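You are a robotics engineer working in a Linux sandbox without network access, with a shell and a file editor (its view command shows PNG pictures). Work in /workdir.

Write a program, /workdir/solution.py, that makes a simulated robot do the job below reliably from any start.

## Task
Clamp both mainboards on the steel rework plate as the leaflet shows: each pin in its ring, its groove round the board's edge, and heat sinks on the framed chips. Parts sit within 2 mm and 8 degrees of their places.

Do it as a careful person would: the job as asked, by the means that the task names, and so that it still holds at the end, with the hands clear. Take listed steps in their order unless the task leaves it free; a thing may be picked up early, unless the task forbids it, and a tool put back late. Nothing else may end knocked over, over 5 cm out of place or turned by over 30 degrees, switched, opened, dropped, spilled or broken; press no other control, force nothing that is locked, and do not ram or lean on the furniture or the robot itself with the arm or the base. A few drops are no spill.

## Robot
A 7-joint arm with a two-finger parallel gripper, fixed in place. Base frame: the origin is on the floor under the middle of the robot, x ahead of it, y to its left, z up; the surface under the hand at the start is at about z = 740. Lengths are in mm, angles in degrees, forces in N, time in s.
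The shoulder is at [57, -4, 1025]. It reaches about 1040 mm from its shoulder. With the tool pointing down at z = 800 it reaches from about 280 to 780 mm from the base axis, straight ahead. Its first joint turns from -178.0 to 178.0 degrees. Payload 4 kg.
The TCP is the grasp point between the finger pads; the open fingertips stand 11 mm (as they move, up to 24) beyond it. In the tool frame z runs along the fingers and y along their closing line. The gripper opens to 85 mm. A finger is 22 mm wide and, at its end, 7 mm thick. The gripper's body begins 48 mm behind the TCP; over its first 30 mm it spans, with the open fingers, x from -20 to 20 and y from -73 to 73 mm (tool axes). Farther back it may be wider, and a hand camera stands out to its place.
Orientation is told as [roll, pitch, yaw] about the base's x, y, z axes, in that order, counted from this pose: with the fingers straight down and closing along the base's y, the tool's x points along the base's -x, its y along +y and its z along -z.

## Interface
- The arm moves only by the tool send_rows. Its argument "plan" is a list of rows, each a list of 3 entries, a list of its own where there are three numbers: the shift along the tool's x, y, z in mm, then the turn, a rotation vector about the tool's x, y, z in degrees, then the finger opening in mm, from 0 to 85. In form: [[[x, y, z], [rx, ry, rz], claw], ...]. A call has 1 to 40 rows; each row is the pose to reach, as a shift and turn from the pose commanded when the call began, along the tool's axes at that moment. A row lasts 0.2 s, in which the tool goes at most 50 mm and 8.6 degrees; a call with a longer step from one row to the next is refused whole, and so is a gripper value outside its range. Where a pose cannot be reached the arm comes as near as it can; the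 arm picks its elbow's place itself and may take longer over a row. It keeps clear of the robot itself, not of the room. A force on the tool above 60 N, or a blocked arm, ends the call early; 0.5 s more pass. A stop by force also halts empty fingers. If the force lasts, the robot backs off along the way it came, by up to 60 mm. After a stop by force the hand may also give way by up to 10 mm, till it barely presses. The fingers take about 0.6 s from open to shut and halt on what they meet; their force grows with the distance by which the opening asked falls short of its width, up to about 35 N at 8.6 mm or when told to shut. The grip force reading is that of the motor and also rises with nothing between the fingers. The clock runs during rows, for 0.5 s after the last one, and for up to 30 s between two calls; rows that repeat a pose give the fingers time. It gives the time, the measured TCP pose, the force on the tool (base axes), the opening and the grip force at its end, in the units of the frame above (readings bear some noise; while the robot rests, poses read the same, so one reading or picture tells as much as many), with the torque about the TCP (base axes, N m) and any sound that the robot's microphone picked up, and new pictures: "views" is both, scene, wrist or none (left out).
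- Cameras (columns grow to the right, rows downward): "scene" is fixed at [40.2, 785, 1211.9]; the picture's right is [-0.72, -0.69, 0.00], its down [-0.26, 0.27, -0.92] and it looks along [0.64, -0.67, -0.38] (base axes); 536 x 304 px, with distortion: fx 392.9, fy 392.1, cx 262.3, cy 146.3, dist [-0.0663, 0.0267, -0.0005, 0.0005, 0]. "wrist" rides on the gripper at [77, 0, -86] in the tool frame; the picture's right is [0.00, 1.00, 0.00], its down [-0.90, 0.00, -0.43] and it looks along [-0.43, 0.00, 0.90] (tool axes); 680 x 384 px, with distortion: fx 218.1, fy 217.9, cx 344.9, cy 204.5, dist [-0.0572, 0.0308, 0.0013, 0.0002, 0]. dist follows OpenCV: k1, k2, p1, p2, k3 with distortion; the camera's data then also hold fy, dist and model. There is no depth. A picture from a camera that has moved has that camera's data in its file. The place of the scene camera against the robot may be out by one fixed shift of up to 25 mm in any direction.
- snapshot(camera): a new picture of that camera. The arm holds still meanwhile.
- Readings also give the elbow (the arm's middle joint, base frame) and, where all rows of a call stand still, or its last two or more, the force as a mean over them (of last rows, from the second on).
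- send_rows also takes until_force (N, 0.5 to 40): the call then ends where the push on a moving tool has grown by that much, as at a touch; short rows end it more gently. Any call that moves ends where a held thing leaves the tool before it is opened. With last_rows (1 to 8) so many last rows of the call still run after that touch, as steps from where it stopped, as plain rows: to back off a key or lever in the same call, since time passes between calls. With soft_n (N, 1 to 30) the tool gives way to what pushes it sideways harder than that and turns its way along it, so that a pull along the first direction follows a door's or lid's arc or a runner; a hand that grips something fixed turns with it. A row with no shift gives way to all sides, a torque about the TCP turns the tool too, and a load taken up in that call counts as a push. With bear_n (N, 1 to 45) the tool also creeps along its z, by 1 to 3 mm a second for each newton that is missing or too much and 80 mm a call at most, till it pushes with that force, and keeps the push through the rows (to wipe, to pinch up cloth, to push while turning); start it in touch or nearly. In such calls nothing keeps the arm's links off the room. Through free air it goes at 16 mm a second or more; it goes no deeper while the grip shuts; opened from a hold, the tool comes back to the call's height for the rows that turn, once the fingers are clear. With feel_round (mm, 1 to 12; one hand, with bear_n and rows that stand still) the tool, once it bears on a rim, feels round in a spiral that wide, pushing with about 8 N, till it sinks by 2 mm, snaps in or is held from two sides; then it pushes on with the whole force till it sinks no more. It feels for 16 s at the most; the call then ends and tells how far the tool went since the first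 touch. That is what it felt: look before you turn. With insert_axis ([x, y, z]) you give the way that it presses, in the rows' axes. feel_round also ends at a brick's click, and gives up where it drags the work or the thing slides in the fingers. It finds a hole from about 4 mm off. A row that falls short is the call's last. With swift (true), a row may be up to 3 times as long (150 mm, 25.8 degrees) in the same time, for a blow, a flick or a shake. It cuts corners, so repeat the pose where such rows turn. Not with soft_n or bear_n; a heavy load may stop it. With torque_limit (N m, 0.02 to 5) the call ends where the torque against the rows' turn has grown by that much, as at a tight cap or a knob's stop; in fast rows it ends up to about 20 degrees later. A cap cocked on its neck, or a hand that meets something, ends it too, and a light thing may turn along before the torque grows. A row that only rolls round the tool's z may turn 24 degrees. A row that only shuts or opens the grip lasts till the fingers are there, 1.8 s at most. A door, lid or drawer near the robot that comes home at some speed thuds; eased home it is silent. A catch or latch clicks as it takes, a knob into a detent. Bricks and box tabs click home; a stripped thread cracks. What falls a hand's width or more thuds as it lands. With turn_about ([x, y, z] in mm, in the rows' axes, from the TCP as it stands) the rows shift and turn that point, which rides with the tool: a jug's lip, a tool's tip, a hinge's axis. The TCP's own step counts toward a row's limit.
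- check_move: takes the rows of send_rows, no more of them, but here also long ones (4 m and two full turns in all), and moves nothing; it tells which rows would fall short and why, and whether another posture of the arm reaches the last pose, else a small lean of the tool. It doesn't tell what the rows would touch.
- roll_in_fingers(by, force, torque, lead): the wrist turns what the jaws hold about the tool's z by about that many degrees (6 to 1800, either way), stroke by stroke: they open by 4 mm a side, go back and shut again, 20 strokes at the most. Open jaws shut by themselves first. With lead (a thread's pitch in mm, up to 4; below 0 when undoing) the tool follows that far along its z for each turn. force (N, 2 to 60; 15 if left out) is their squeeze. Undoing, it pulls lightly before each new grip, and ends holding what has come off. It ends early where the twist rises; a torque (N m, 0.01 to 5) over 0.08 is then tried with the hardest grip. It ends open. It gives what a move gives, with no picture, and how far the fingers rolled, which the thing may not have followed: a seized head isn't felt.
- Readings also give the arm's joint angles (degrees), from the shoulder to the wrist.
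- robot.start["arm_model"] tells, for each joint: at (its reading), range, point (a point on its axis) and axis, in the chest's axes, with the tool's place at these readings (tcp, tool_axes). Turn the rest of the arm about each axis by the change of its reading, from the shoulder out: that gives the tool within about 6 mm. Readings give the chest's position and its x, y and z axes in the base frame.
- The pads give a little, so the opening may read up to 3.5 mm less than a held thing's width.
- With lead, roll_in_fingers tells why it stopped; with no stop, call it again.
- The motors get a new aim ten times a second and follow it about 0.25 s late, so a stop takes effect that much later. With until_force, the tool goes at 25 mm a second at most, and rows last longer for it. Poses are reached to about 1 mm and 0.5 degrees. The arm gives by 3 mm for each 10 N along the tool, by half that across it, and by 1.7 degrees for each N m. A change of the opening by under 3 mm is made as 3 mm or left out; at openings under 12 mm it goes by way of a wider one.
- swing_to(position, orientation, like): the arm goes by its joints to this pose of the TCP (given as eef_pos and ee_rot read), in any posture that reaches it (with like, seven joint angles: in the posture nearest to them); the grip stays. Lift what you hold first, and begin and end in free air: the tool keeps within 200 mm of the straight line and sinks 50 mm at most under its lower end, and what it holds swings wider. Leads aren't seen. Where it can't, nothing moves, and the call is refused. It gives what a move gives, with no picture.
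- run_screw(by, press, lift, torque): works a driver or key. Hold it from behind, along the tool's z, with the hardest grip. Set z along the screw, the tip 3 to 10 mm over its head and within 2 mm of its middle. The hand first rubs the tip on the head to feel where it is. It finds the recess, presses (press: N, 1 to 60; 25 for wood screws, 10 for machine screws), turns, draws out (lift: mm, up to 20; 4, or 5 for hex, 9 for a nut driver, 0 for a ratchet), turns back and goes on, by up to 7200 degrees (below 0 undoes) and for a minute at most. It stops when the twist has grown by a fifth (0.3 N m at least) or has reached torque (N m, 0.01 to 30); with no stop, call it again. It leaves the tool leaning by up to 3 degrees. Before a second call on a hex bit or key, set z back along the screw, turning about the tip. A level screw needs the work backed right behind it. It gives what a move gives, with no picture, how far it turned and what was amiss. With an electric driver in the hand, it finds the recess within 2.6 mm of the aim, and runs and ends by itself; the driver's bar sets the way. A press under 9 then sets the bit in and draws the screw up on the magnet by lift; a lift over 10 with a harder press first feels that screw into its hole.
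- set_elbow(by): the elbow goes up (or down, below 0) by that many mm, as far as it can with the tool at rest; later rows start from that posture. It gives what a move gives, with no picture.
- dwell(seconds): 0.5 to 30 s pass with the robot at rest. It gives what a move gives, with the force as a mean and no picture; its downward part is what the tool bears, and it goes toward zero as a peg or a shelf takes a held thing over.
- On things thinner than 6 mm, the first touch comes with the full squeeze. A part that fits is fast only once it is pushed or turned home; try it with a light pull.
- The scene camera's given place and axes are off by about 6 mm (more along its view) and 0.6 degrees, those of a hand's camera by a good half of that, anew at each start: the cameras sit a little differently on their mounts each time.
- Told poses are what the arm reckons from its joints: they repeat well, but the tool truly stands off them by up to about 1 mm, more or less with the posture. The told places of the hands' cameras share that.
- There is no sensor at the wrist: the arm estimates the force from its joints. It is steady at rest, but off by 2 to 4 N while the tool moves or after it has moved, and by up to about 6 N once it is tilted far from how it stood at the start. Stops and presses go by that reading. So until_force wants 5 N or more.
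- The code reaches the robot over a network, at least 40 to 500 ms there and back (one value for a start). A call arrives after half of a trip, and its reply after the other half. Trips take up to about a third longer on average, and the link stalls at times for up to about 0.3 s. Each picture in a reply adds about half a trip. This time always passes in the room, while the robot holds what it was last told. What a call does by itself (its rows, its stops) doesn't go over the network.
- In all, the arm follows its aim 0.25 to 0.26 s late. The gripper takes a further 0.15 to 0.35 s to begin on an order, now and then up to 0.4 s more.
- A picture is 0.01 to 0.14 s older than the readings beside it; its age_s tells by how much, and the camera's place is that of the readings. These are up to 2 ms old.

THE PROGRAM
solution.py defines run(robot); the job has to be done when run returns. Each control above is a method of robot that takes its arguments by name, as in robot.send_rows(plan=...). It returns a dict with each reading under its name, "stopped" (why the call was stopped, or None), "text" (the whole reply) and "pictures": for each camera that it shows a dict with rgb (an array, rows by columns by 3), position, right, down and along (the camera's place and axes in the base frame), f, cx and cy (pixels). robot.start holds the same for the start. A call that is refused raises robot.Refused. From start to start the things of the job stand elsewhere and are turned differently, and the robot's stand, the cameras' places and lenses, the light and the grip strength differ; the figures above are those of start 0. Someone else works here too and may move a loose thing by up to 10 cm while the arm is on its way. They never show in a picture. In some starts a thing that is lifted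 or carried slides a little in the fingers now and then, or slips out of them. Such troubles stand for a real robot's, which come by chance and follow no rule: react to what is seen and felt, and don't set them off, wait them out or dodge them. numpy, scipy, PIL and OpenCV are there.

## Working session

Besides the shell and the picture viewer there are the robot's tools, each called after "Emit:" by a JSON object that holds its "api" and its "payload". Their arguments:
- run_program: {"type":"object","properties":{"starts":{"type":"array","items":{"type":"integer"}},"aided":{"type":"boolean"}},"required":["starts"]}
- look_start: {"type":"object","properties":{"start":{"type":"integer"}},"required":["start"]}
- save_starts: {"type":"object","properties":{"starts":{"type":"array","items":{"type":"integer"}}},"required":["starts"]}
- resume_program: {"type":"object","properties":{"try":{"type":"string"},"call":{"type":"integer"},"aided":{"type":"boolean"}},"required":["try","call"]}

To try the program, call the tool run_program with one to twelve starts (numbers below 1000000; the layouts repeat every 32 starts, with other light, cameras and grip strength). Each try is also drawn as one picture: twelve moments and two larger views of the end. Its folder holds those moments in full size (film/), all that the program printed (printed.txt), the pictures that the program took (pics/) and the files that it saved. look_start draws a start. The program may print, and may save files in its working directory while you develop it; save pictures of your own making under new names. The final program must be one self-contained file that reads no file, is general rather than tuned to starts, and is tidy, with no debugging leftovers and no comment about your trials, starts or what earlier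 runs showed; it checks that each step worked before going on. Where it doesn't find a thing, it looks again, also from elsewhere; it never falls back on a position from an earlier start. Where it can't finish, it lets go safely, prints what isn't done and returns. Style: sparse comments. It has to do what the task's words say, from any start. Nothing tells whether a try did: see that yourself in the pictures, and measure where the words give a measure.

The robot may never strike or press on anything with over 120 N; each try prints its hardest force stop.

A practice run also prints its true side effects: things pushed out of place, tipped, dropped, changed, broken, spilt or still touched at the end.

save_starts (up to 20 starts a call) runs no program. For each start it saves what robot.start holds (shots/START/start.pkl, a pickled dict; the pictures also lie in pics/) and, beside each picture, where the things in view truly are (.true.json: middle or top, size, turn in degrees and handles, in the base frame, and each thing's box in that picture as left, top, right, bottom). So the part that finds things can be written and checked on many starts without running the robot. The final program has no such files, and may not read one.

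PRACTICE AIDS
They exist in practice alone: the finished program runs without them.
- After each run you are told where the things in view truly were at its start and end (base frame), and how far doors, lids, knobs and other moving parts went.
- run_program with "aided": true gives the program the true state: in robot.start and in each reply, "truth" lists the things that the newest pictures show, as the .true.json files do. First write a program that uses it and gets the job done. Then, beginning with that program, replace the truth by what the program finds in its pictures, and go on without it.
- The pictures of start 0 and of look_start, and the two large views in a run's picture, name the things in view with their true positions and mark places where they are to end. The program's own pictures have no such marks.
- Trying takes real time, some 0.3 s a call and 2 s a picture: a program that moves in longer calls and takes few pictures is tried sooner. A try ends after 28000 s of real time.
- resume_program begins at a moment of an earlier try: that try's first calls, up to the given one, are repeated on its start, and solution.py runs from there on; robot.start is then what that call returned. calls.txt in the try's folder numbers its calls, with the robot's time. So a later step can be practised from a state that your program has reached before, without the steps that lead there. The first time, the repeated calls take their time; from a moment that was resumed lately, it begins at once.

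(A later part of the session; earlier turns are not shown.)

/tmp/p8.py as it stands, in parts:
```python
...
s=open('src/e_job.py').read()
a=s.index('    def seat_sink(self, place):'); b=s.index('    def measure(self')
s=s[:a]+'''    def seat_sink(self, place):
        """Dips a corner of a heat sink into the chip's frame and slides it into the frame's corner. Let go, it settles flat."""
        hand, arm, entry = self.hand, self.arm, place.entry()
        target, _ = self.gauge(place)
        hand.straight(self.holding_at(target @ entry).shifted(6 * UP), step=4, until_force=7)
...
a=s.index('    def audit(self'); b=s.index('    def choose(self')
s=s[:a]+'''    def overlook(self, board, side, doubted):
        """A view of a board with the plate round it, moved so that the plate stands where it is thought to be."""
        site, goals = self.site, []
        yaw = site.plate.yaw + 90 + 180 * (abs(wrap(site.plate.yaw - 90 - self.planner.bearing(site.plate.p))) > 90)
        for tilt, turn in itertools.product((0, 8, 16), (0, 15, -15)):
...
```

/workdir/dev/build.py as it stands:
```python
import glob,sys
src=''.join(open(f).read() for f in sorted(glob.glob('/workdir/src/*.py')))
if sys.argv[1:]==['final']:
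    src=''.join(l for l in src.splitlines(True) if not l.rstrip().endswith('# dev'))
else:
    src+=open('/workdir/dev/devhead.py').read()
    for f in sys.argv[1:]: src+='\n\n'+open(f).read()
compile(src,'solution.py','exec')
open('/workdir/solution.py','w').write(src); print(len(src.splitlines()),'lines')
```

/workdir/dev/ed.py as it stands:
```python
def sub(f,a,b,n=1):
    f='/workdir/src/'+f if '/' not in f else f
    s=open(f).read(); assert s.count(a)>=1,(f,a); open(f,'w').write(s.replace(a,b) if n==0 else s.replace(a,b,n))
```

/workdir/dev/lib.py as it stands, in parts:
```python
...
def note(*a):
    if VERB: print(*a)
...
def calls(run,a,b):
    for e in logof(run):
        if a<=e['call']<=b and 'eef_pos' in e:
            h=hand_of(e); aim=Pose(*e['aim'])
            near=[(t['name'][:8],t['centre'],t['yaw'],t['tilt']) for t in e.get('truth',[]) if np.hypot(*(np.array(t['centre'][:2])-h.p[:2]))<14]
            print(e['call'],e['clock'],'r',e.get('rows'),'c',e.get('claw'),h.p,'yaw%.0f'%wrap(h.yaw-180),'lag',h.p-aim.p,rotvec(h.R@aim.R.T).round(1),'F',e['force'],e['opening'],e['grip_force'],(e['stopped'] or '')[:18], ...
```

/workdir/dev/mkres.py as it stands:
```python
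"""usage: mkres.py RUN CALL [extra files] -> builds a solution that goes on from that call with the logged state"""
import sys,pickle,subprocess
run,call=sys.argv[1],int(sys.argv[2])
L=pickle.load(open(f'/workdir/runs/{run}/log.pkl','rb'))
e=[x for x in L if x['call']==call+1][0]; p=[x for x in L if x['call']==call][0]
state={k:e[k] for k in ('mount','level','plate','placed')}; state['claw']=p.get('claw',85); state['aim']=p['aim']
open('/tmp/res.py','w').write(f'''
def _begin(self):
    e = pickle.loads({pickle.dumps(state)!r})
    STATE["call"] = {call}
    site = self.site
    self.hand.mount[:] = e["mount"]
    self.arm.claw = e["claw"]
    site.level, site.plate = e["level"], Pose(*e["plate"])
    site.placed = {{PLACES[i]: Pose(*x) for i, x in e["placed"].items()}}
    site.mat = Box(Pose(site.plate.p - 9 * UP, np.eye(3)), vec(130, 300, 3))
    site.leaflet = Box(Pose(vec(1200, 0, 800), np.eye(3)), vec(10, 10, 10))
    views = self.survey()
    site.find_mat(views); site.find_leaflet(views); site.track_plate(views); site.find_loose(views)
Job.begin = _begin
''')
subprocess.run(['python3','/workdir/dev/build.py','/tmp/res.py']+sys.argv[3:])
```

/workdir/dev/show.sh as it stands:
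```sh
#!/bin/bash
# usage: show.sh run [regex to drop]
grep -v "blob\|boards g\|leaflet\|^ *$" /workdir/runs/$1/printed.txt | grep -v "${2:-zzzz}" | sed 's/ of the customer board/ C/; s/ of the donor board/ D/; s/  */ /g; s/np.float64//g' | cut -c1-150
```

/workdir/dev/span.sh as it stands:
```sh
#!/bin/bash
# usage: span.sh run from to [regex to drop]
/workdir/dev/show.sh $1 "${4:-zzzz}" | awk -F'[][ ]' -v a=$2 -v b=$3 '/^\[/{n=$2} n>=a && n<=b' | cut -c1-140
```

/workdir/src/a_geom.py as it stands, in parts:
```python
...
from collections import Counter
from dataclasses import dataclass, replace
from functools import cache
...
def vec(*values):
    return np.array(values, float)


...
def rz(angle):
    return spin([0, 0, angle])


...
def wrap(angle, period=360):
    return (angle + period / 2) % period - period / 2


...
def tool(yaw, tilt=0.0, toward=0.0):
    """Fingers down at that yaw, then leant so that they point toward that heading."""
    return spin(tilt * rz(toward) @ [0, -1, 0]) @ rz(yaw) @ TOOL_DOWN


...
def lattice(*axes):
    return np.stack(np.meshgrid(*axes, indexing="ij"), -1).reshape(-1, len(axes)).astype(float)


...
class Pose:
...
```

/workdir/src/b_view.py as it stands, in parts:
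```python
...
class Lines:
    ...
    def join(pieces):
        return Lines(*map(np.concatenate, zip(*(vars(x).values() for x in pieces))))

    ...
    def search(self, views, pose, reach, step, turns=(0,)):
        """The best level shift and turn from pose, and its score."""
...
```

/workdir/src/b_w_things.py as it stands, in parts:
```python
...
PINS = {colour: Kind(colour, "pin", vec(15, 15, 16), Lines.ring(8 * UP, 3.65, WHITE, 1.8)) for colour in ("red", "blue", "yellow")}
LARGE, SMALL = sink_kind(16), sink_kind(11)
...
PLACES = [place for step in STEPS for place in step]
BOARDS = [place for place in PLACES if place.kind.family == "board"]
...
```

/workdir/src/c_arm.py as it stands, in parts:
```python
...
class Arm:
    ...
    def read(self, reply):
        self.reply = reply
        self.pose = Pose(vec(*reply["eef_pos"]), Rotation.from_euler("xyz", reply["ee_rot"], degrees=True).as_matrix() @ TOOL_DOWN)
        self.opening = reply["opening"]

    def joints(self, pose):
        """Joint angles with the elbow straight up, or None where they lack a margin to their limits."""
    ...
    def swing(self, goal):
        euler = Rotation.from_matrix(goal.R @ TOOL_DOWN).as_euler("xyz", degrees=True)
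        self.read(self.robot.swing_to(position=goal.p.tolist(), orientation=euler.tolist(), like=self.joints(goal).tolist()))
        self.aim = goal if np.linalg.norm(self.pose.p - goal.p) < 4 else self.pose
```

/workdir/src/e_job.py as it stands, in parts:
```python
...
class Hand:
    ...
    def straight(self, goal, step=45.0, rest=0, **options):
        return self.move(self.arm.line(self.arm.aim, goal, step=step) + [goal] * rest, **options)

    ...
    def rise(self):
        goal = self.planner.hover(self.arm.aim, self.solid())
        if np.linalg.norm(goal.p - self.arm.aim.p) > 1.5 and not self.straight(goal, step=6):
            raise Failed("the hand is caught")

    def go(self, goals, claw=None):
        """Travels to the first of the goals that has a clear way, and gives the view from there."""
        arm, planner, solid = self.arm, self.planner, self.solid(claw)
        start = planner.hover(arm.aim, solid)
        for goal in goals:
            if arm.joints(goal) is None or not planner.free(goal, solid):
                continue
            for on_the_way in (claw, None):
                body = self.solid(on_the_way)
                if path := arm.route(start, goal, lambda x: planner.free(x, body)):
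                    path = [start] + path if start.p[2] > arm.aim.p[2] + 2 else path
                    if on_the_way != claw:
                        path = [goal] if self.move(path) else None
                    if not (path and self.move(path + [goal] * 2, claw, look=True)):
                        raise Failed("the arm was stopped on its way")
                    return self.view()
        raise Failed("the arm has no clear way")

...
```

```bash
cd /workdir && cat > /tmp/e.py <<'E'
exec(open('dev/ed.py').read())
sub('c_arm.py','''        self.opening = reply["opening"]
''','''        self.opening, self.flipped = reply["opening"], reply["joint angles"][5] < 0
''')
sub('c_arm.py','''        self.read(self.robot.swing_to(position=goal.p.tolist(), orientation=euler.tolist(), like=self.joints(goal).tolist()))
''','''        with suppress(self.robot.Refused):
            self.read(self.robot.swing_to(position=goal.p.tolist(), orientation=euler.tolist(), like=self.joints(goal).tolist()))
''')
sub('a_geom.py','''from dataclasses''','''from contextlib import suppress
from dataclasses''')
sub('e_job.py','''    def go(self, goals, claw=None):
        """Travels to the first of the goals that has a clear way, and gives the view from there."""
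''','''    def unwind(self):
        """A steep lean may flip the wrist. High over the table, swings back to the posture that the plans assume."""
        for point in (vec(440, 0, 1000), vec(400, 0, 1100)):
            if self.arm.flipped and not self.held:
                self.rise()
                self.straight(Pose(point, self.arm.aim.R))
                self.arm.swing(Pose(point, tool(180)))
                note("UNWIND", self.arm.reply["joint angles"])  # dev

    def go(self, goals, claw=None):
        """Travels to the first of the goals that has a clear way, and gives the view from there."""
        self.unwind()
''')
E
python3 /tmp/e.py; python3 dev/mkres.py 033_start27 290; head -3 runs/033_start27/calls.txt; grep -n "^ *290\|^ *92" runs/033_start27/calls.txt | cut -c1-200; wc -l runs/033_start27/calls.txt
```

```text
1777 lines
1 7.6 s swing_to
2 9.6 s send_rows
3 11.7 s send_rows
92:92 203.6 s send_rows
290:290 611.8 s send_rows
556 runs/033_start27/calls.txt
```

Emit:
{"api": "resume_program", "payload": {"try": "033_start27", "call": 290, "aided": true}}

```text
start 27: the program ran to its end; ended at 758 s after 66 calls; force stops 0; side effects: none; picture: runs/034_start27/film.png
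truly, at the start (base frame, mm): customer mainboard middle [665.0, 285.0, 756.0], turned -90.0 degrees; donor mainboard middle [665.0, 380.0, 756.0], turned -90.0 degrees; steel rework plate middle [575.0, 115.0, 753.0], turned -90.0 degrees; red clamp pin middle [715.0, 47.0, 754.0], turned 3.0 degrees; red clamp pin middle [687.0, 95.0, 754.0], turned -136.0 degrees; blue clamp pin middle [429.0, 86.0, 748.0], turned 28.0 degrees; blue clamp pin middle [717.0, -162.0, 754.0], turned 99.0 degrees; yellow clamp pin middle [658.0, -140.0, 754.0], turned -81.0 degrees; red clamp pin middle [482.0, 39.0, 754.0], turned -171.0 degrees; red clamp pin middle [643.0, -20.0, 754.0], turned 111.0 degrees; blue clamp pin middle [698.0, 169.0, 754.0], turned -179.0 degrees; blue clamp pin middle [532.0, -220.0, 754.0], turned 29.0 degrees; large heat sink middle [579.0, 303.0, 751.0], turned -52.0 degrees; small heat sink middle [479.0, 102.0, 751.0], turned 10.0 degrees; large heat sink middle [716.0, 461.0, 749.0], turned -84.0 degrees; small heat sink middle [407.0, 161.0, 745.0], turned 31.0 degrees
truly, at the end (base frame, mm): customer mainboard middle [576.0, 172.0, 758.0], turned -90.0 degrees; donor mainboard middle [576.0, 60.0, 758.0], turned -90.0 degrees; steel rework plate middle [576.0, 115.0, 753.0], turned -90.0 degrees; red clamp pin middle [536.0, 65.0, 760.0], turned 4.0 degrees; red clamp pin middle [615.0, 177.0, 760.0], turned -75.0 degrees; blue clamp pin middle [560.0, 143.0, 760.0], turned 28.0 degrees; blue clamp pin middle [582.0, 32.0, 760.0], turned -157.0 degrees; yellow clamp pin middle [591.0, 144.0, 760.0], turned -65.0 degrees; red clamp pin middle [536.0, 167.0, 760.0], turned -172.0 degrees; red clamp pin middle [616.0, 54.0, 760.0],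 turned 111.0 degrees; blue clamp pin middle [577.0, 199.0, 760.0], turned -179.0 degrees; blue clamp pin middle [575.0, 88.0, 760.0], turned 60.0 degrees; large heat sink middle [561.0, 56.0, 763.0], turned -90.0 degrees; small heat sink middle [598.0, 52.0, 763.0], turned 90.0 degrees; large heat sink middle [590.0, 177.0, 763.0], turned 90.0 degrees; small heat sink middle [556.0, 164.0, 763.0], turned -92.0 degrees
```

```bash
cd /workdir && dev/show.sh 034_start27 "feel\|gauge\|plate moved\|held share\|audit\|in sight\|upright yellow\|short\|gripped\|plan \|True$" | cut -c1-130 | head -40
```

```text
[292 626] UNWIND [0.2, 12.6, 0.7, 100.9, -0.3, 66.5, 0.5]
[296 636] == small heat sink C copper 11.0 [410.38 163.77 747.87] False
[299 643] recognise copper 11.0 [407.54 160.77 745.37] up [0. 0. 1.] miss 0.28/0.32 margin 1.37 views 3
[314 675] == large heat sink D copper 16.0 [584.51 70.14 766.27] False
[317 680] recognise copper 16.0 [582.18 66.59 763.77] up [-0. 0. 1.] miss 0.31/0.35 margin 3.69 views 3
[334 713] == small heat sink D copper 11.0 [569.75 -65.25 753.87] False
[337 718] recognise copper 11.0 [569.76 -65.7 751.37] up [-0. -0. 1.] miss 0.24/0.28 margin 1.71 views 3
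Both boards are clamped and all heat sinks are in place.
[356 758] END
```

```bash
cd /workdir && python3 dev/build.py && cat > dev/tr.sh <<'E'
#!/bin/bash
# troubles of runs
for r in "$@"; do for d in /workdir/runs/$r*; do n=$(basename $d); echo "## $n"; /workdir/dev/show.sh $n | grep "Looking\|STOP\|AMISS\|TROUBLE\|Stopped\|Both\|restage\|UNWIND\|SOUND\|slide\|Error\|withdraw" | cut -c1-${W:-90} | head -${N:-14}; done; done
E
chmod +x dev/tr.sh
```

```text
1761 lines
```

Emit:
{"api": "run_program", "payload": {"starts": [61,33,38,41,47,55]}}

```text
start 61: the program ran to its end; ended at 701 s after 349 calls; force stops 0; side effects: none; picture: runs/035_start61/film.png
truly, at the start (base frame, mm): customer mainboard middle [665.0, 335.0, 756.0], turned -90.0 degrees; donor mainboard middle [665.0, 430.0, 756.0], turned -90.0 degrees; steel rework plate middle [575.0, 165.0, 753.0], turned -90.0 degrees; red clamp pin middle [572.0, 30.0, 754.0], turned 98.0 degrees; red clamp pin middle [736.0, 156.0, 754.0], turned -55.0 degrees; blue clamp pin middle [459.0, 12.0, 754.0], turned -23.0 degrees; blue clamp pin middle [640.0, -121.0, 754.0], turned -52.0 degrees; yellow clamp pin middle [604.0, -185.0, 748.0], turned -4.0 degrees; red clamp pin middle [496.0, 22.0, 754.0], turned -141.0 degrees; red clamp pin middle [698.0, 151.0, 754.0], turned 14.0 degrees; blue clamp pin middle [733.0, 35.0, 754.0], turned 121.0 degrees; blue clamp pin middle [426.0, -107.0, 747.0], turned 90.0 degrees; large heat sink middle [699.0, 109.0, 751.0], turned 24.0 degrees; small heat sink middle [428.0, 464.0, 745.0], turned -35.0 degrees; large heat sink middle [749.0, 415.0, 749.0], turned -136.0 degrees; small heat sink middle [461.0, 86.0, 751.0], turned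 -2.0 degrees
truly, at the end (base frame, mm): customer mainboard middle [575.0, 222.0, 758.0], turned -90.0 degrees; donor mainboard middle [575.0, 110.0, 758.0], turned -90.0 degrees; steel rework plate middle [575.0, 166.0, 753.0], turned -90.0 degrees; red clamp pin middle [535.0, 217.0, 760.0], turned 128.0 degrees; red clamp pin middle [614.0, 105.0, 760.0], turned -115.0 degrees; blue clamp pin middle [559.0, 193.0, 760.0], turned -9.0 degrees; blue clamp pin middle [581.0, 83.0, 760.0], turned 83.0 degrees; yellow clamp pin middle [591.0, 193.0, 760.0], turned 25.0 degrees; red clamp pin middle [535.0, 115.0, 760.0], turned -112.0 degrees; red clamp pin middle [614.0, 227.0, 760.0], turned 45.0 degrees; blue clamp pin middle [577.0, 249.0, 760.0], turned 136.0 degrees; blue clamp pin middle [575.0, 138.0, 760.0], turned 116.0 degrees; large heat sink middle [589.0, 228.0, 763.0], turned -90.0 degrees; small heat sink middle [596.0, 102.0, 763.0], turned -89.0 degrees; large heat sink middle [559.0, 106.0, 763.0], turned -91.0 degrees; small heat sink middle [555.0, 214.0, 763.0], turned -90.0 degrees

start 33: the program ran to its end; ended at 842 s after 410 calls; force stops 0; side effects: none; picture: runs/035_start33/film.png
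truly, at the start (base frame, mm): customer mainboard middle [712.0, 209.0, 756.0], turned -91.0 degrees; donor mainboard middle [713.0, 304.0, 756.0], turned -91.0 degrees; steel rework plate middle [631.0, 72.0, 753.0], turned -15.0 degrees; red clamp pin middle [798.0, 157.0, 747.0], turned -91.0 degrees; red clamp pin middle [689.0, -85.0, 754.0], turned 23.0 degrees; blue clamp pin middle [520.0, -269.0, 754.0], turned 45.0 degrees; blue clamp pin middle [647.0, -265.0, 754.0], turned -95.0 degrees; yellow clamp pin middle [760.0, -251.0, 754.0], turned 40.0 degrees; red clamp pin middle [466.0, -198.0, 747.0], turned 87.0 degrees; red clamp pin middle [711.0, -155.0, 754.0], turned -118.0 degrees; blue clamp pin middle [611.0, -115.0, 754.0], turned 69.0 degrees; blue clamp pin middle [572.0, -119.0, 754.0], turned 73.0 degrees; large heat sink middle [599.0, -72.0, 751.0], turned -45.0 degrees; small heat sink middle [561.0, 236.0, 751.0], turned -85.0 degrees; large heat sink middle [719.0, 368.0, 751.0], turned 150.0 degrees; small heat sink middle [496.0, 235.0, 751.0], turned 143.0 degrees
truly, at the end (base frame, mm): customer mainboard middle [581.0, 86.0, 758.0], turned -14.0 degrees; donor mainboard middle [689.0, 59.0, 758.0], turned -14.0 degrees; steel rework plate middle [635.0, 72.0, 753.0], turned -14.0 degrees; red clamp pin middle [585.0, 126.0, 760.0], turned 156.0 degrees; red clamp pin middle [575.0, 47.0, 760.0], turned 25.0 degrees; blue clamp pin middle [554.0, 95.0, 760.0], turned 76.0 degrees; blue clamp pin middle [662.0, 66.0, 760.0], turned -64.0 degrees; yellow clamp pin middle [612.0, 95.0, 760.0], turned 26.0 degrees; red clamp pin middle [674.0, 22.0, 760.0], turned 52.0 degrees; red clamp pin middle [704.0, 95.0, 760.0], turned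 -86.0 degrees; blue clamp pin middle [604.0, 64.0, 760.0], turned 55.0 degrees; blue clamp pin middle [717.0, 58.0, 760.0], turned 55.0 degrees; large heat sink middle [578.0, 102.0, 763.0], turned -14.0 degrees; small heat sink middle [583.0, 64.0, 763.0], turned 165.0 degrees; large heat sink middle [689.0, 42.0, 763.0], turned 166.0 degrees; small heat sink middle [702.0, 77.0, 763.0], turned 168.0 degrees

start 38: the program ran to its end; ended at 704 s after 325 calls; force stops 0; side effects: none; picture: runs/035_start38/film.png
truly, at the start (base frame, mm): customer mainboard middle [665.0, 285.0, 756.0], turned -90.0 degrees; donor mainboard middle [665.0, 380.0, 756.0], turned -90.0 degrees; steel rework plate middle [575.0, 115.0, 753.0], turned -90.0 degrees; red clamp pin middle [671.0, 151.0, 754.0], turned -157.0 degrees; red clamp pin middle [718.0, 153.0, 754.0], turned 13.0 degrees; blue clamp pin middle [427.0, -51.0, 748.0], turned 36.0 degrees; blue clamp pin middle [665.0, -219.0, 754.0], turned 41.0 degrees; yellow clamp pin middle [603.0, -173.0, 754.0], turned -135.0 degrees; red clamp pin middle [452.0, -238.0, 747.0], turned 2.0 degrees; red clamp pin middle [757.0, -47.0, 747.0], turned 89.0 degrees; blue clamp pin middle [694.0, -102.0, 754.0], turned 179.0 degrees; blue clamp pin middle [458.0, 139.0, 754.0], turned 158.0 degrees; large heat sink middle [605.0, 338.0, 751.0], turned -86.0 degrees; small heat sink middle [479.0, 404.0, 751.0], turned 1.0 degrees; large heat sink middle [674.0, 448.0, 751.0], turned 34.0 degrees; small heat sink middle [521.0, 270.0, 751.0], turned 39.0 degrees
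truly, at the end (base frame, mm): customer mainboard middle [575.0, 171.0, 758.0], turned -90.0 degrees; donor mainboard middle [575.0, 60.0, 758.0], turned -90.0 degrees; steel rework plate middle [575.0, 116.0, 753.0], turned -90.0 degrees; red clamp pin middle [614.0, 177.0, 760.0], turned -127.0 degrees; red clamp pin middle [535.0, 166.0, 760.0], turned 45.0 degrees; blue clamp pin middle [577.0, 199.0, 760.0], turned 48.0 degrees; blue clamp pin middle [576.0, 88.0, 760.0], turned 131.0 degrees; yellow clamp pin middle [591.0, 144.0, 760.0], turned -106.0 degrees; red clamp pin middle [535.0, 65.0, 760.0], turned 163.0 degrees; red clamp pin middle [615.0, 54.0, 760.0], turned 83.0 degrees; blue clamp pin middle [581.0, 33.0, 760.0], turned -46.0 degrees; blue clamp pin middle [560.0, 144.0, 760.0], turned 143.0 degrees; large heat sink middle [589.0, 177.0, 763.0], turned -91.0 degrees; small heat sink middle [596.0, 52.0, 763.0], turned 91.0 degrees; large heat sink middle [560.0, 56.0, 763.0], turned 90.0 degrees; small heat sink middle [555.0, 163.0, 763.0], turned -90.0 degrees

start 41: the program ran to its end; ended at 847 s after 365 calls; force stops 0; side effects: none; picture: runs/035_start41/film.png
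truly, at the start (base frame, mm): customer mainboard middle [665.0, 135.0, 756.0], turned -90.0 degrees; donor mainboard middle [665.0, 230.0, 756.0], turned -90.0 degrees; steel rework plate middle [608.0, -6.0, 753.0], turned 172.0 degrees; red clamp pin middle [672.0, -138.0, 754.0], turned 83.0 degrees; red clamp pin middle [737.0, -245.0, 754.0], turned 153.0 degrees; blue clamp pin middle [461.0, -360.0, 754.0], turned 22.0 degrees; blue clamp pin middle [614.0, -315.0, 754.0], turned 44.0 degrees; yellow clamp pin middle [676.0, -262.0, 754.0], turned 60.0 degrees; red clamp pin middle [504.0, -385.0, 747.0], turned 179.0 degrees; red clamp pin middle [656.0, -226.0, 754.0], turned 44.0 degrees; blue clamp pin middle [719.0, -139.0, 754.0], turned 63.0 degrees; blue clamp pin middle [476.0, -302.0, 754.0], turned 28.0 degrees; large heat sink middle [739.0, 135.0, 751.0], turned 145.0 degrees; small heat sink middle [375.0, -61.0, 745.0], turned 135.0 degrees; large heat sink middle [600.0, 287.0, 751.0], turned 3.0 degrees; small heat sink middle [478.0, 286.0, 751.0], turned -19.0 degrees
truly, at the end (base frame, mm): customer mainboard middle [664.0, -14.0, 758.0], turned 172.0 degrees; donor mainboard middle [554.0, 1.0, 758.0], turned 172.0 degrees; steel rework plate middle [609.0, -6.0, 753.0], turned 172.0 degrees; red clamp pin middle [665.0, -54.0, 760.0], turned 87.0 degrees; red clamp pin middle [543.0, -38.0, 760.0], turned -167.0 degrees; blue clamp pin middle [582.0, -3.0, 760.0], turned 60.0 degrees; blue clamp pin middle [691.0, -19.0, 760.0], turned 60.0 degrees; yellow clamp pin middle [635.0, -26.0, 760.0], turned 71.0 degrees; red clamp pin middle [564.0, 40.0, 760.0], turned 140.0 degrees; red clamp pin middle [666.0, 26.0, 760.0],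 turned 69.0 degrees; blue clamp pin middle [639.0, 6.0, 760.0], turned 17.0 degrees; blue clamp pin middle [526.0, -1.0, 760.0], turned 56.0 degrees; large heat sink middle [669.0, -30.0, 763.0], turned -8.0 degrees; small heat sink middle [659.0, 7.0, 763.0], turned 172.0 degrees; large heat sink middle [553.0, 17.0, 763.0], turned -8.0 degrees; small heat sink middle [543.0, -19.0, 763.0], turned -8.0 degrees

start 47: the program ran to its end; ended at 758 s after 351 calls; force stops 0; side effects: none; picture: runs/035_start47/film.png
truly, at the start (base frame, mm): customer mainboard middle [715.0, 235.0, 756.0], turned -90.0 degrees; donor mainboard middle [715.0, 330.0, 756.0], turned -90.0 degrees; steel rework plate middle [656.0, 48.0, 753.0], turned 134.0 degrees; red clamp pin middle [738.0, -135.0, 754.0], turned -129.0 degrees; red clamp pin middle [804.0, -158.0, 747.0], turned 88.0 degrees; blue clamp pin middle [539.0, -241.0, 754.0], turned 126.0 degrees; blue clamp pin middle [714.0, -248.0, 754.0], turned 13.0 degrees; yellow clamp pin middle [728.0, -205.0, 754.0], turned -62.0 degrees; red clamp pin middle [387.0, 40.0, 748.0], turned -40.0 degrees; red clamp pin middle [644.0, -137.0, 754.0], turned -26.0 degrees; blue clamp pin middle [700.0, -116.0, 754.0], turned -113.0 degrees; blue clamp pin middle [571.0, -142.0, 754.0], turned -50.0 degrees; large heat sink middle [637.0, 212.0, 751.0], turned 2.0 degrees; small heat sink middle [520.0, 283.0, 751.0], turned -58.0 degrees; large heat sink middle [602.0, 387.0, 751.0], turned 10.0 degrees; small heat sink middle [558.0, 214.0, 751.0], turned 66.0 degrees
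truly, at the end (base frame, mm): customer mainboard middle [699.0, 7.0, 758.0], turned 134.0 degrees; donor mainboard middle [623.0, 88.0, 758.0], turned 134.0 degrees; steel rework plate middle [661.0, 48.0, 753.0], turned 134.0 degrees; red clamp pin middle [725.0, 38.0, 760.0], turned -86.0 degrees; red clamp pin middle [655.0, 111.0, 760.0], turned 126.0 degrees; blue clamp pin middle [599.0, 103.0, 760.0], turned 154.0 degrees; blue clamp pin middle [641.0, 67.0, 760.0], turned -34.0 degrees; yellow clamp pin middle [669.0, 17.0, 760.0], turned 27.0 degrees; red clamp pin middle [589.0, 65.0, 760.0], turned -8.0 degrees; red clamp pin middle [674.0, -24.0, 760.0], turned 2.0 degrees; blue clamp pin middle [691.0, 38.0, 760.0], turned 5.0 degrees; blue clamp pin middle [716.0, -14.0, 760.0], turned 68.0 degrees; large heat sink middle [692.0, -7.0, 763.0], turned 133.0 degrees; small heat sink middle [602.0, 80.0, 763.0], turned -47.0 degrees; large heat sink middle [631.0, 102.0, 763.0], turned -47.0 degrees; small heat sink middle [708.0, 27.0, 763.0], turned 134.0 degrees

start 55: the program ran to its end; ended at 650 s after 307 calls; force stops 0; side effects: none; picture: runs/035_start55/film.png
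truly, at the start (base frame, mm): customer mainboard middle [665.0, 235.0, 756.0], turned -90.0 degrees; donor mainboard middle [665.0, 330.0, 756.0], turned -90.0 degrees; steel rework plate middle [570.0, 81.0, 753.0], turned -171.0 degrees; red clamp pin middle [685.0, -133.0, 754.0], turned -88.0 degrees; red clamp pin middle [613.0, -45.0, 754.0], turned 73.0 degrees; blue clamp pin middle [381.0, -55.0, 748.0], turned -113.0 degrees; blue clamp pin middle [558.0, -289.0, 748.0], turned 160.0 degrees; yellow clamp pin middle [725.0, -251.0, 754.0], turned -83.0 degrees; red clamp pin middle [459.0, -179.0, 754.0], turned -13.0 degrees; red clamp pin middle [548.0, -105.0, 754.0], turned -1.0 degrees; blue clamp pin middle [731.0, -15.0, 754.0], turned 0.0 degrees; blue clamp pin middle [406.0, -226.0, 748.0], turned 152.0 degrees; large heat sink middle [605.0, 194.0, 751.0], turned 154.0 degrees; small heat sink middle [483.0, 295.0, 751.0], turned -35.0 degrees; large heat sink middle [609.0, 404.0, 751.0], turned -21.0 degrees; small heat sink middle [429.0, 285.0, 745.0], turned 109.0 degrees
truly, at the end (base frame, mm): customer mainboard middle [627.0, 90.0, 758.0], turned -171.0 degrees; donor mainboard middle [516.0, 72.0, 758.0], turned -171.0 degrees; steel rework plate middle [571.0, 81.0, 753.0], turned -171.0 degrees; red clamp pin middle [515.0, 111.0, 760.0], turned -63.0 degrees; red clamp pin middle [638.0, 52.0, 760.0], turned 79.0 degrees; blue clamp pin middle [654.0, 92.0, 760.0], turned 8.0 degrees; blue clamp pin middle [544.0, 76.0, 760.0], turned -86.0 degrees; yellow clamp pin middle [601.0, 70.0, 760.0], turned -43.0 degrees; red clamp pin middle [516.0, 32.0, 760.0], turned 11.0 degrees; red clamp pin middle [616.0, 128.0, 760.0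], turned 24.0 degrees; blue clamp pin middle [596.0, 101.0, 760.0], turned 72.0 degrees; blue clamp pin middle [490.0, 61.0, 760.0], turned -94.0 degrees; large heat sink middle [635.0, 76.0, 763.0], turned -171.0 degrees; small heat sink middle [615.0, 108.0, 763.0], turned 8.0 degrees; large heat sink middle [510.0, 87.0, 763.0], turned 9.0 degrees; small heat sink middle [512.0, 49.0, 763.0], turned 9.0 degrees
```

```bash
cd /workdir && dev/tr.sh 035
```

```text
## 035_start33
[108 236] restage [19.65 0. -5.27] slants 15 15 end tilt 90 [538.93 307.36 752.88]
[121 261] restage [17.88 0. 15.01] slants 40 45 end tilt 5 [538.93 307.36 754. ]
Looking again: nothing was felt where a surface should be.
Looking again: no red pin is where one was seen.
[245 512] restage [20.35 -0. 0. ] slants 0 0 end tilt 90 [ 518.54 -187.45 752.88]
[258 536] restage [17.88 0. 15.01] slants 40 45 end tilt 5 [ 518.54 -187.45 754. ]
[293 614] STOP stopped in row 6: the held thing left the tool; the commanded pose is now t
Looking again: a part slipped out of the fingers.
[337 702] restage [-0. -3.79 21.49] slants 10 10 end tilt 0 [538.93 307.36 750.88]
[370 768] AMISS red pin D
Both boards are clamped and all heat sinks are in place.
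## 035_start38
[165 366] restage [21.1 0. -5.65] slants 15 15 end tilt 90 [625. -67. 752.77]
[178 393] restage [17.88 0. 15.01] slants 40 45 end tilt 5 [625. -67. 753.89]
[208 454] restage [17.88 0. 15.01] slants 40 45 end tilt 5 [ 475. -187. 753.89]
[275 600] restage [ 3.79 0. 21.49] slants 10 10 end tilt 0 [520. 338. 750.77]
Both boards are clamped and all heat sinks are in place.
## 035_start41
Looking again: the donor board doesn't go onto its pegs.
Looking again: no blue pin is where one was seen.
[186 444] AMISS blue pin C
[255 595] restage [18.92 0. 10.92] slants 30 45 end tilt 15 [ 508. -338.5 755.53]
Both boards are clamped and all heat sinks are in place.
## 035_start47
[38 111] STOP stopped in row 2: the held thing left the tool; the commanded pose is now th
Looking again: the fingers did not close on the part as planned.
Looking again: nothing was felt where a surface should be.
[217 482] restage [19.65 0. -5.27] slants 15 15 end tilt 90 [ 617.5 -118. 753.79]
[230 508] restage [17.88 -0. 15.01] slants 40 45 end tilt 5 [ 572.5 -163. 754.91]
[314 686] AMISS red pin D
Both boards are clamped and all heat sinks are in place.
## 035_start55
[259 546] restage [ 0. 20.4 6. ] slants 0 0 end tilt 90 [476.5 287. 751.18]
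[273 573] restage [ 0. 21.63 15.14] slants 35 45 end tilt 10 [476.5 287. 752.05]
Both boards are clamped and all heat sinks are in place.
## 035_start61
[145 307] restage [20.35 -0. 0. ] slants 0 0 end tilt 90 [ 475. -122.5 753.78]
[158 332] restage [17.88 0. 15.01] slants 40 45 end tilt 5 [ 475. -122.5 754.9]
[242 493] AMISS large heat sink C
[262 528] AMISS large heat sink C
[299 600] restage [16.92 0. 20.16] slants 30 40 end tilt 0 [505. 342.5 751.78]
Both boards are clamped and all heat sinks are in place.
```

```bash
cd /workdir && cat > dev/chk.py <<'E'
"""stdin lines: name, then x y z yaw for both boards and the plate, x y z for 9 pins (r r b b y r r b b), x y z yaw for 4 sinks (L S L S)"""
exec(open('/workdir/dev/lib.py').read())
for line in sys.stdin:
    w=line.split()
    if not w: continue
    n=list(map(float,w[1:])); assert len(n)==12+27+16,(w[0],len(n))
    B=np.reshape(n[:12],(3,4)); P=np.reshape(n[12:39],(9,3)); S=np.reshape(n[39:],(4,4))
    things=[(BOARDS[i].kind,B[i,:3],B[i,3]) for i in (0,1)]+[(PINS[c],p,None) for c,p in zip('red red blue blue yellow red red blue blue'.split(),P)]+[(k,s[:3],s[3]) for k,s in zip((LARGE,SMALL)*2,S)]
    def errs(d):
        pl=Pose(vec(B[2,0]+d[0],B[2,1]+d[1],752.2),rz(B[2,3]+d[2])); out=[]
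        for place in PLACES:
            t=pl@place.pose
            k,p,yaw=min((x for x in things if x[0] is place.kind),key=lambda x:np.linalg.norm(x[1]-t.p))
            out.append((np.linalg.norm((p-t.p)[:2]),abs(p[2]-t.p[2]),0 if yaw is None else abs(wrap(yaw-t.yaw,360 if k.family=='board' else 180))))
        return np.array(out)
    d=min(lattice(*[np.linspace(-.5,.5,5)]*3),key=lambda d:(errs(d)[:,0]**2).sum()); e=errs(d)
    print(w[0],'boards %.1f pins %.1f sinks %.1f'%(e[:2,0].max(),e[2:11,0].max(),e[11:,0].max()),'dz %.1f turn %.0f'%(e[:,1].max(),e[:,2].max()),'| as rounded %.1f'%errs(np.zeros(3))[:,0].max())
E
python3 dev/chk.py <<'E'
61 575 222 758 -90 575 110 758 -90 575 166 753 -90 535 217 760 614 105 760 559 193 760 581 83 760 591 193 760 535 115 760 614 227 760 577 249 760 575 138 760 589 228 763 -90 596 102 763 -89 559 106 763 -91 555 214 763 -90
33 581 86 758 -14 689 59 758 -14 635 72 753 -14 585 126 760 575 47 760 554 95 760 662 66 760 612 95 760 674 22 760 704 95 760 604 64 760 717 58 760 578 102 763 -14 583 64 763 165 689 42 763 166 702 77 763 168
41 664 -14 758 172 554 1 758 172 609 -6 753 172 665 -54 760 543 -38 760 582 -3 760 691 -19 760 635 -26 760 564 40 760 666 26 760 639 6 760 526 -1 760 669 -30 763 -8 659 7 763 172 553 17 763 -8 543 -19 763 -8
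47 699 7 758 134 623 88 758 134 661 48 753 134 725 38 760 655 111 760 599 103 760 641 67 760 669 17 760 589 65 760 674 -24 760 691 38 760 716 -14 760 692 -7 763 133 602 80 763 -47 631 102 763 -47 708 27 763 134
E
for r in 33 41 47; do echo "## $r"; dev/show.sh 035_start$r | grep -B9 "nothing was felt\|its pegs" | cut -c1-140; done
```

```text
61 boards 0.9 pins 1.2 sinks 1.1 dz 0.6 turn 1 | as rounded 1.4
33 boards 0.6 pins 1.3 sinks 1.2 dz 0.6 turn 2 | as rounded 1.8
41 boards 0.4 pins 1.6 sinks 1.0 dz 0.6 turn 0 | as rounded 2.2
47 boards 0.7 pins 1.4 sinks 0.8 dz 0.6 turn 0 | as rounded 2.0
## 33
[165 345] == blue pin D blue 15.0 [ 647.39 -264.43 753.38] False
[167 350] upright blue [ 647.71 -264.68 753.1 ] dz -0.27 share 0.98 coloured 1.00
[167 350] == blue pin D blue 15.0 [ 647.71 -264.68 753.38] True
[167 350] plan [-0. 0. 24.85] yaw 0 12 8
[168 353] in sight 0.19
[170 356] gripped 14.8 20.9 [ 0.39 -0.08 -0.08]
[172 361] plate moved [ 0.38 -0.32 0.22] [ 0.03 0.12 -0.14] share [0.87]
[172 361] held share 1.00
[172 361] gauge in hand [-0.5 0.54 -0. ] error [ 7.35 0.45 28.04] [ 0.2 -0.2 0.04]
Looking again: nothing was felt where a surface should be.
## 41
[55 149] held share 0.84
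[55 149] gauge in hand [ 0.13 0.31 -0.19] error [-0.15 0.17 2.83] [ 0.4 0.07 -0.2 ]
[57 152] plate moved [-0.09 0.21 -0.14] [ 0. 0.06 -0.01] share [0.87]
[57 152] held share 0.77
[57 152] gauge in hand [0.31 0.07 0.15] error [0.24 0.14 7.61] [ 0.28 -0.03 -0.09]
[59 156] feel 2.81 2.61 [-5.1, 0.3, 3.9]
[59 156] plate moved [ 0.02 -0.22 -0.1 ] [-0.01 0.06 0. ] share [0.89]
[59 156] held share 0.78
[59 156] gauge in hand [-0.26 -0.2 -0.24] error [0.11 0.25 2.81] [ 0.01 0.3 -0.17]
Looking again: the donor board doesn't go onto its pegs.
## 47
[127 301] == red pin C red 15.0 [ 738.34 -135.13 754.29] False
[129 305] upright red [ 738.26 -135.31 754.37] dz 0.08 share 1.00 coloured 1.00
[129 305] == red pin C red 15.0 [ 738.26 -135.31 754.29] True
[129 305] plan [-0. 0. 24.85] yaw 15 12 8
[130 307] in sight 0.42
[132 310] gripped 14.9 19.6 [ 0.1 -0.19 -0.27]
[134 314] plate moved [-0.13 -0.51 0.08] [-0.04 0.15 -0.1 ] share [0.88]
[134 314] held share 1.00
[134 314] gauge in hand [-0.41 0. -0. ] error [ 7.41 0.67 27.75] [ 0. -0.1 0.1]
Looking again: nothing was felt where a surface should be.
```

```bash
cd /workdir && cat > /tmp/v.py <<'E'
exec(open('dev/lib.py').read())
calls('035_start33',172,180); print(); calls('035_start47',134,141); print(); calls('035_start47',36,39)
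E
python3 /tmp/v.py | cut -c1-170; dev/span.sh 035_start41 40 75 "held share\|plate moved\|blob" | cut -c1-140
```

```text
172 360.8 r 10 c 10.0 [722.4  54.5 812.4] yaw165 lag [0.26 0.3  0.1 ] [ 0.1 -0.2 -0.1] F [0.4, 0.8, 1.2] 14.8 20.5  []
173 362.6 r 6 c 10.0 [722.8  53.5 790. ] yaw165 lag [-0.22 -0.46 -0.36] [ 0.2 -0.1  0. ] F [-0.8, 1.6, 1.7] 14.8 20.9  
174 366.0 r 14 c 10.0 [723.7  53.8 784.1] yaw165 lag [ 0.68 -0.16  3.74] [ 0.2 -0.4  0. ] F [-0.2, 1.0, 5.9] 14.8 20.4  
175 367.8 r 6 c 10.0 [723.3  53.9 812.4] yaw165 lag [ 0.28 -0.06  0.1 ] [-0.2  0.1  0. ] F [-0.5, -0.9, -1.8] 14.8 20.9  
176 370.3 r 10 c 10.0 [ 647.  -264.9  812.2] yaw180 lag [-0.71 -0.22 -0.1 ] [-0.1 -0.1 -0.3] F [0.0, 0.3, 0.6] 14.8 20.8  []
177 372.3 r 7 c 10.0 [ 647.8 -264.8  784.6] yaw180 lag [ 0.09 -0.12 -0.62] [-0.1 -0.1 -0.3] F [-1.1, -0.7, 2.6] 14.8 20.4  
178 376.0 r 20 c 10.0 [ 647.7 -264.9  778.2] yaw180 lag [-0.01 -0.22  6.98] [-0.1 -0.1 -0.3] F [-1.0, -1.0, 3.4] 14.8 20.8 stopped in row 15: 
179 377.1 r 3 c 10.0 [ 647.7 -264.9  778.2] yaw180 lag [-0.01 -0.22  2.2 ] [-0.1 -0.1 -0.3] F [-2.2, -0.3, 6.3] 14.8 20.6  []
180 377.9 r 1 c 10.0 [ 647.7 -264.9  778.2] yaw180 lag [0. 0. 0.] [-0.1 -0.1 -0.3] F [-1.0, -0.8, 3.5] 14.8 20.5  

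134 313.9 r 6 c 10.0 [725.3  43.8 813.4] yaw-136 lag [-0.2   0.48 -0.  ] [ 0.1 -0.1  0. ] F [0.3, 0.4, -0.1] 14.9 19.7  []
135 315.9 r 6 c 10.0 [725.8  43.4 791.7] yaw-136 lag [-0.42 -0.36  0.05] [ 0.1 -0.1  0. ] F [0.9, 1.5, 1.7] 14.9 19.8  
136 319.3 r 14 c 10.0 [726.5  43.8 785.2] yaw-136 lag [0.28 0.04 3.55] [-0.  -0.1  0. ] F [-0.9, -0.4, 5.4] 14.9 19.6  
137 321.1 r 6 c 10.0 [726.4  43.8 814.3] yaw-136 lag [0.18 0.04 0.9 ] [-0.  -0.1  0. ] F [1.4, 1.1, 0.5] 14.9 20.0  
138 322.9 r 6 c 10.0 [ 738.1 -135.5  813. ] yaw-165 lag [-0.16 -0.19 -0.4 ] [0.1 0.  0.1] F [1.8, 0.7, -0.1] 14.9 19.9  []
139 325.0 r 7 c 10.0 [ 738.6 -134.9  785.9] yaw-165 lag [ 0.34  0.41 -0.23] [0.2 0.1 0.2] F [-0.3, 0.1, -0.3] 14.9 19.5  
140 328.8 r 20 c 10.0 [ 738.1 -135.   779.3] yaw-165 lag [-0.16  0.31  7.17] [0.2 0.1 0.2] F [-0.5, 1.2, 0.8] 14.9 20.2 stopped in row 16: 
141 330.1 r 3 c 10.0 [ 738.3 -135.   779.2] yaw-165 lag [0.04 0.31 2.1 ] [0.1 0.  0.2] F [-0.9, 1.3, 3.1] 14.9 19.6  []

36 107.3 r 9 c 58.0 [714.  330.6 802.9] yaw-180 lag [0.   0.21 0.45] [-0.1  0.1  0.1] F [1.3, 1.6, 1.0] 58.1 0.2  []
37 109.8 r 9 c 58.0 [713.8 330.7 773.4] yaw-180 lag [-0.2   0.31 -0.43] [-0.1  0.1  0.1] F [-0.5, 0.3, 1.6] 58.1 0.2  
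38 111.2 r 2 c 41.0 [714.6 330.3 774. ] yaw180 lag [ 0.6  -0.09  0.17] [-0.  -0.3 -0.1] F [-0.4, 1.4, 0.6] 36.7 0.3 stopped in row 2:  
39 112.8 r 2 c 58.0 [714.7 330.4 774. ] yaw180 lag [0.7  0.01 0.17] [-0.  -0.3 -0. ] F [0.0, 2.0, 0.1] 57.6 0.1  
[40 121] gauge in hand [ 1.63 0.39 -0.33] error [-1.13 1.75 27.84] [ 0.86 -0.48 0.22]
[41 123] gauge in hand [-0.24 -0.15 -0.19] error [-0.47 -0.13 6.81] [-0.12 -0.21 0.36]
[43 128] feel 3.32 3.12 [-1.4, -2.2, 4.4]
[43 128] gauge in hand [-0.05 0.6 -0. ] error [-0.48 -0.18 3.39] [0.36 0.19 0.2 ]
[45 130] gauge in hand [0.19 0.06 0.32] error [-0.47 -0. 7.23] [0.4 0.03 0.29]
[47 135] feel 2.82 2.92 [-3.6, -0.8, 4.5]
[47 135] gauge in hand [-0.25 -0.35 -0.21] error [-0.31 -0.23 2.99] [ 0.57 0.27 -0.24]
[49 138] gauge in hand [0.3 0.11 0. ] error [-0.2 0.01 7.58] [ 0.15 -0.11 -0.09]
[51 142] feel 3.27 3.17 [-2.9, -1.0, 3.1]
[51 142] gauge in hand [-0.59 0.14 0.19] error [-0.55 -0.4 3.21] [ 0.85 0.01 -0.18]
[53 145] gauge in hand [ 0. -0.31 -0.28] error [-0.54 0.17 7.12] [ 0.12 -0.14 -0.12]
[55 149] feel 3.02 2.72 [-2.5, -2.0, 3.8]
[55 149] gauge in hand [ 0.13 0.31 -0.19] error [-0.15 0.17 2.83] [ 0.4 0.07 -0.2 ]
[57 152] gauge in hand [0.31 0.07 0.15] error [0.24 0.14 7.61] [ 0.28 -0.03 -0.09]
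[59 156] feel 2.81 2.61 [-5.1, 0.3, 3.9]
[59 156] gauge in hand [-0.26 -0.2 -0.24] error [0.11 0.25 2.81] [ 0.01 0.3 -0.17]
Looking again: the donor board doesn't go onto its pegs.
[65 170] feel 0.55 0.55 [-3.2, -0.5, 3.4]
[72 185] == donor board green 46.0 [664.04 228.1 754.86] False
[75 193] board green [(0.57), (0.31), (0.26)] [664.5 228.31 755.36] yaw -89.2 tilt 0.6 share 0.82
[75 193] == donor board green 46.0 [664.5 228.31 755.56] True
[75 193] plan [-0. -0. 16.99] yaw 1 12 8
```

```bash
cd /workdir && cat > dev/t_pegs.py <<'E'
import re,sys,glob
for d in sorted(sum((glob.glob(f'/workdir/runs/{r}*') for r in sys.argv[1:]),[])):
    L=open(d+'/printed.txt').read().splitlines(); cur=None; out=[]; felt=False
    for l in L:
        m=re.search(r'== (\w+) (\w+)',l)
        if m: cur=m.group(1)[0] if m.group(2)=='board' else None
        if cur and 'feel' in l: felt=True
        m=re.search(r'error \[(.*?)\] \[(.*?)\]',l)
        if cur and felt and m:
            e=[float(x) for x in m.group(1).split()]; r=float(m.group(2).split()[2]); out.append('%s%s(%.1f %.1f %.1f|%.1f)'%(cur,'+' if e[2]<1.6 else '-',*e,r)); felt=False
        m=re.search(r'audit (\w+) board \[(.*?)\]',l)
        if cur and m: e=[float(x) for x in m.group(2).split()]; out.append('a(%.1f %.1f)'%tuple(e[:2])); cur=None
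    print(d[-11:],' '.join(out))
E
python3 dev/t_pegs.py 025 035; dev/span.sh 035_start41 75 112 "held share\|plate moved\|blob" | cut -c1-140 | head -30
```

```text
025_start10 c+(-0.2 0.2 0.8|-0.0) a(-0.2 0.2) d+(0.6 0.1 0.4|-0.2) a(0.7 -0.1)
025_start20 c+(-0.2 -0.2 -0.1|0.1) a(-0.2 -0.0) d+(0.1 0.5 0.2|0.0) a(0.0 0.4)
025_start28 c+(-0.2 0.3 0.1|0.1) a(-0.1 0.3) d+(0.1 0.4 0.3|0.2) a(0.1 0.3)
025_start29 c+(-0.3 0.3 0.8|0.0) a(-0.5 0.1) d+(0.5 0.0 0.8|-0.2) a(0.7 -0.1)
035_start33 c-(0.4 0.2 3.3|-0.1) c-(1.4 -0.1 3.8|-0.1) c+(-0.4 -0.1 0.4|0.2) a(-0.5 -0.3) d+(0.1 0.1 -0.1|-0.2) a(0.0 0.2)
035_start38 c+(-0.2 0.2 -0.0|0.0) a(-0.2 0.4) d+(0.1 0.0 -0.2|-0.1) a(0.2 -0.0)
035_start41 c+(-0.4 0.1 1.0|0.0) a(-0.2 0.1) d-(-0.5 -0.2 3.4|0.2) d-(-0.3 -0.2 3.0|-0.2) d-(-0.6 -0.4 3.2|-0.2) d-(-0.1 0.2 2.8|-0.2) d-(0.1 0.2 2.8|-0.2) d-(-0.2 0.9 27.2|0.3) d+(0.2 -0.2 0.9|0.1) a(0.1 -0.1)
035_start47 c+(-0.5 0.1 -0.1|-0.0) a(-0.1 0.4) d+(0.2 -0.5 -0.1|-0.2) a(0.1 -0.3)
035_start55 c+(-0.3 -0.1 0.8|-0.2) a(-0.9 -0.5) d-(0.1 -0.1 2.7|0.1) d+(0.1 -0.1 0.7|0.0) a(0.2 -0.4)
035_start61 c+(-0.5 0.3 0.2|0.3) a(-0.5 0.1) d+(0.1 -0.2 0.1|-0.1) a(0.0 -0.2)
[75 193] board green [(0.57), (0.31), (0.26)] [664.5 228.31 755.36] yaw -89.2 tilt 0.6 share 0.82
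[75 193] == donor board green 46.0 [664.5 228.31 755.56] True
[75 193] plan [-0. -0. 16.99] yaw 1 12 8
[78 204] gripped 46.1 21.5 [-0.4 -0.09 -0.45]
[80 210] gauge in hand [ 0.53 0.75 -0.83] error [-0.21 0.87 27.16] [-0.87 -1.55 0.29]
[81 212] gauge in hand [ 0.17 -0.28 -0.28] error [ 0.16 -0.02 7.4 ] [ 0.26 -0.88 0.07]
[83 217] feel 2.10 0.60 [-1.9, -1.8, -0.5]
[85 220] feel 0.60 0.50 [-2.4, -1.6, 0.7]
[85 220] gauge in hand [ 0.06 0.06 -0.05] error [ 0.16 -0.25 0.86] [ 0.25 -0.91 0.07]
[91 233] audit donor board [ 0.15 -0.07 0.08] [-0.18 0.04 0.1 ] share 0.90
[91 233] == yellow pin C yellow 15.0 [ 676.15 -262.5 753.86] False
[93 237] upright yellow [ 676.43 -262.25 753.34] dz -0.53 share 0.58 coloured 1.00
[93 237] recognise yellow 15.0 [ 676. -262.27 753.86] up [-0. 0. 1.] miss 0.24/0.39 margin 0.95 views 2
[93 237] == yellow pin C yellow 15.0 [ 676. -262.27 753.86] True
[93 237] plan [ 0. 0. 24.85] yaw -19 12 8
[94 240] in sight 0.33
[96 244] gripped 14.8 22.8 [ 0.04 -0.2 -0.59]
[98 249] gauge in hand [-0.45 1.06 0. ] error [ 8.91 0.21 27.16] [ 0.1 -0.1 0.36]
[101 254] feel 1.86 0.76 [-0.5, -1.1, 3.4]
[101 254] gauge in hand [-0. -0.12 0.73] error [ 7.42 -0.24 -0. ] [ 0.1 -0. -0.16]
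[103 258] gauge in hand [0. 0.01 0.07] error [1.33 0.54 0. ] [ 0.1 -0. -0.12]
[104 260] gauge in hand [0.09 0.05 0.06] error [1.06 0.33 0. ] [ 0.1 -0. -0.16]
[105 262] gauge in hand [ 0.2 0.09 -0.05] error [ 0.16 -0.12 0. ] [ 0.1 -0. -0.13]
[109 271] audit customer board [-0.3 0.15 0.05] [-0.01 0.12 0.34] share 0.91
[109 271] audit yellow pin C [ 0.08 -0.16 0.16] [-0. 0. 0.] share 1.00
[109 271] == blue pin C blue 15.0 [ 719.14 -138.12 753.86] False
[111 275] upright blue [ 718.43 -139.7 753.43] dz -0.44 share 0.56 coloured 1.00
[111 275] recognise blue 15.0 [ 718.76 -139.39 753.86] up [-0. 0. 1.] miss 0.58/0.72 margin 1.20 views 2
[111 275] == blue pin C blue 15.0 [ 718.76 -139.39 753.86] True
[111 275] plan [ 0. 0. 24.85] yaw 38 12 5
```

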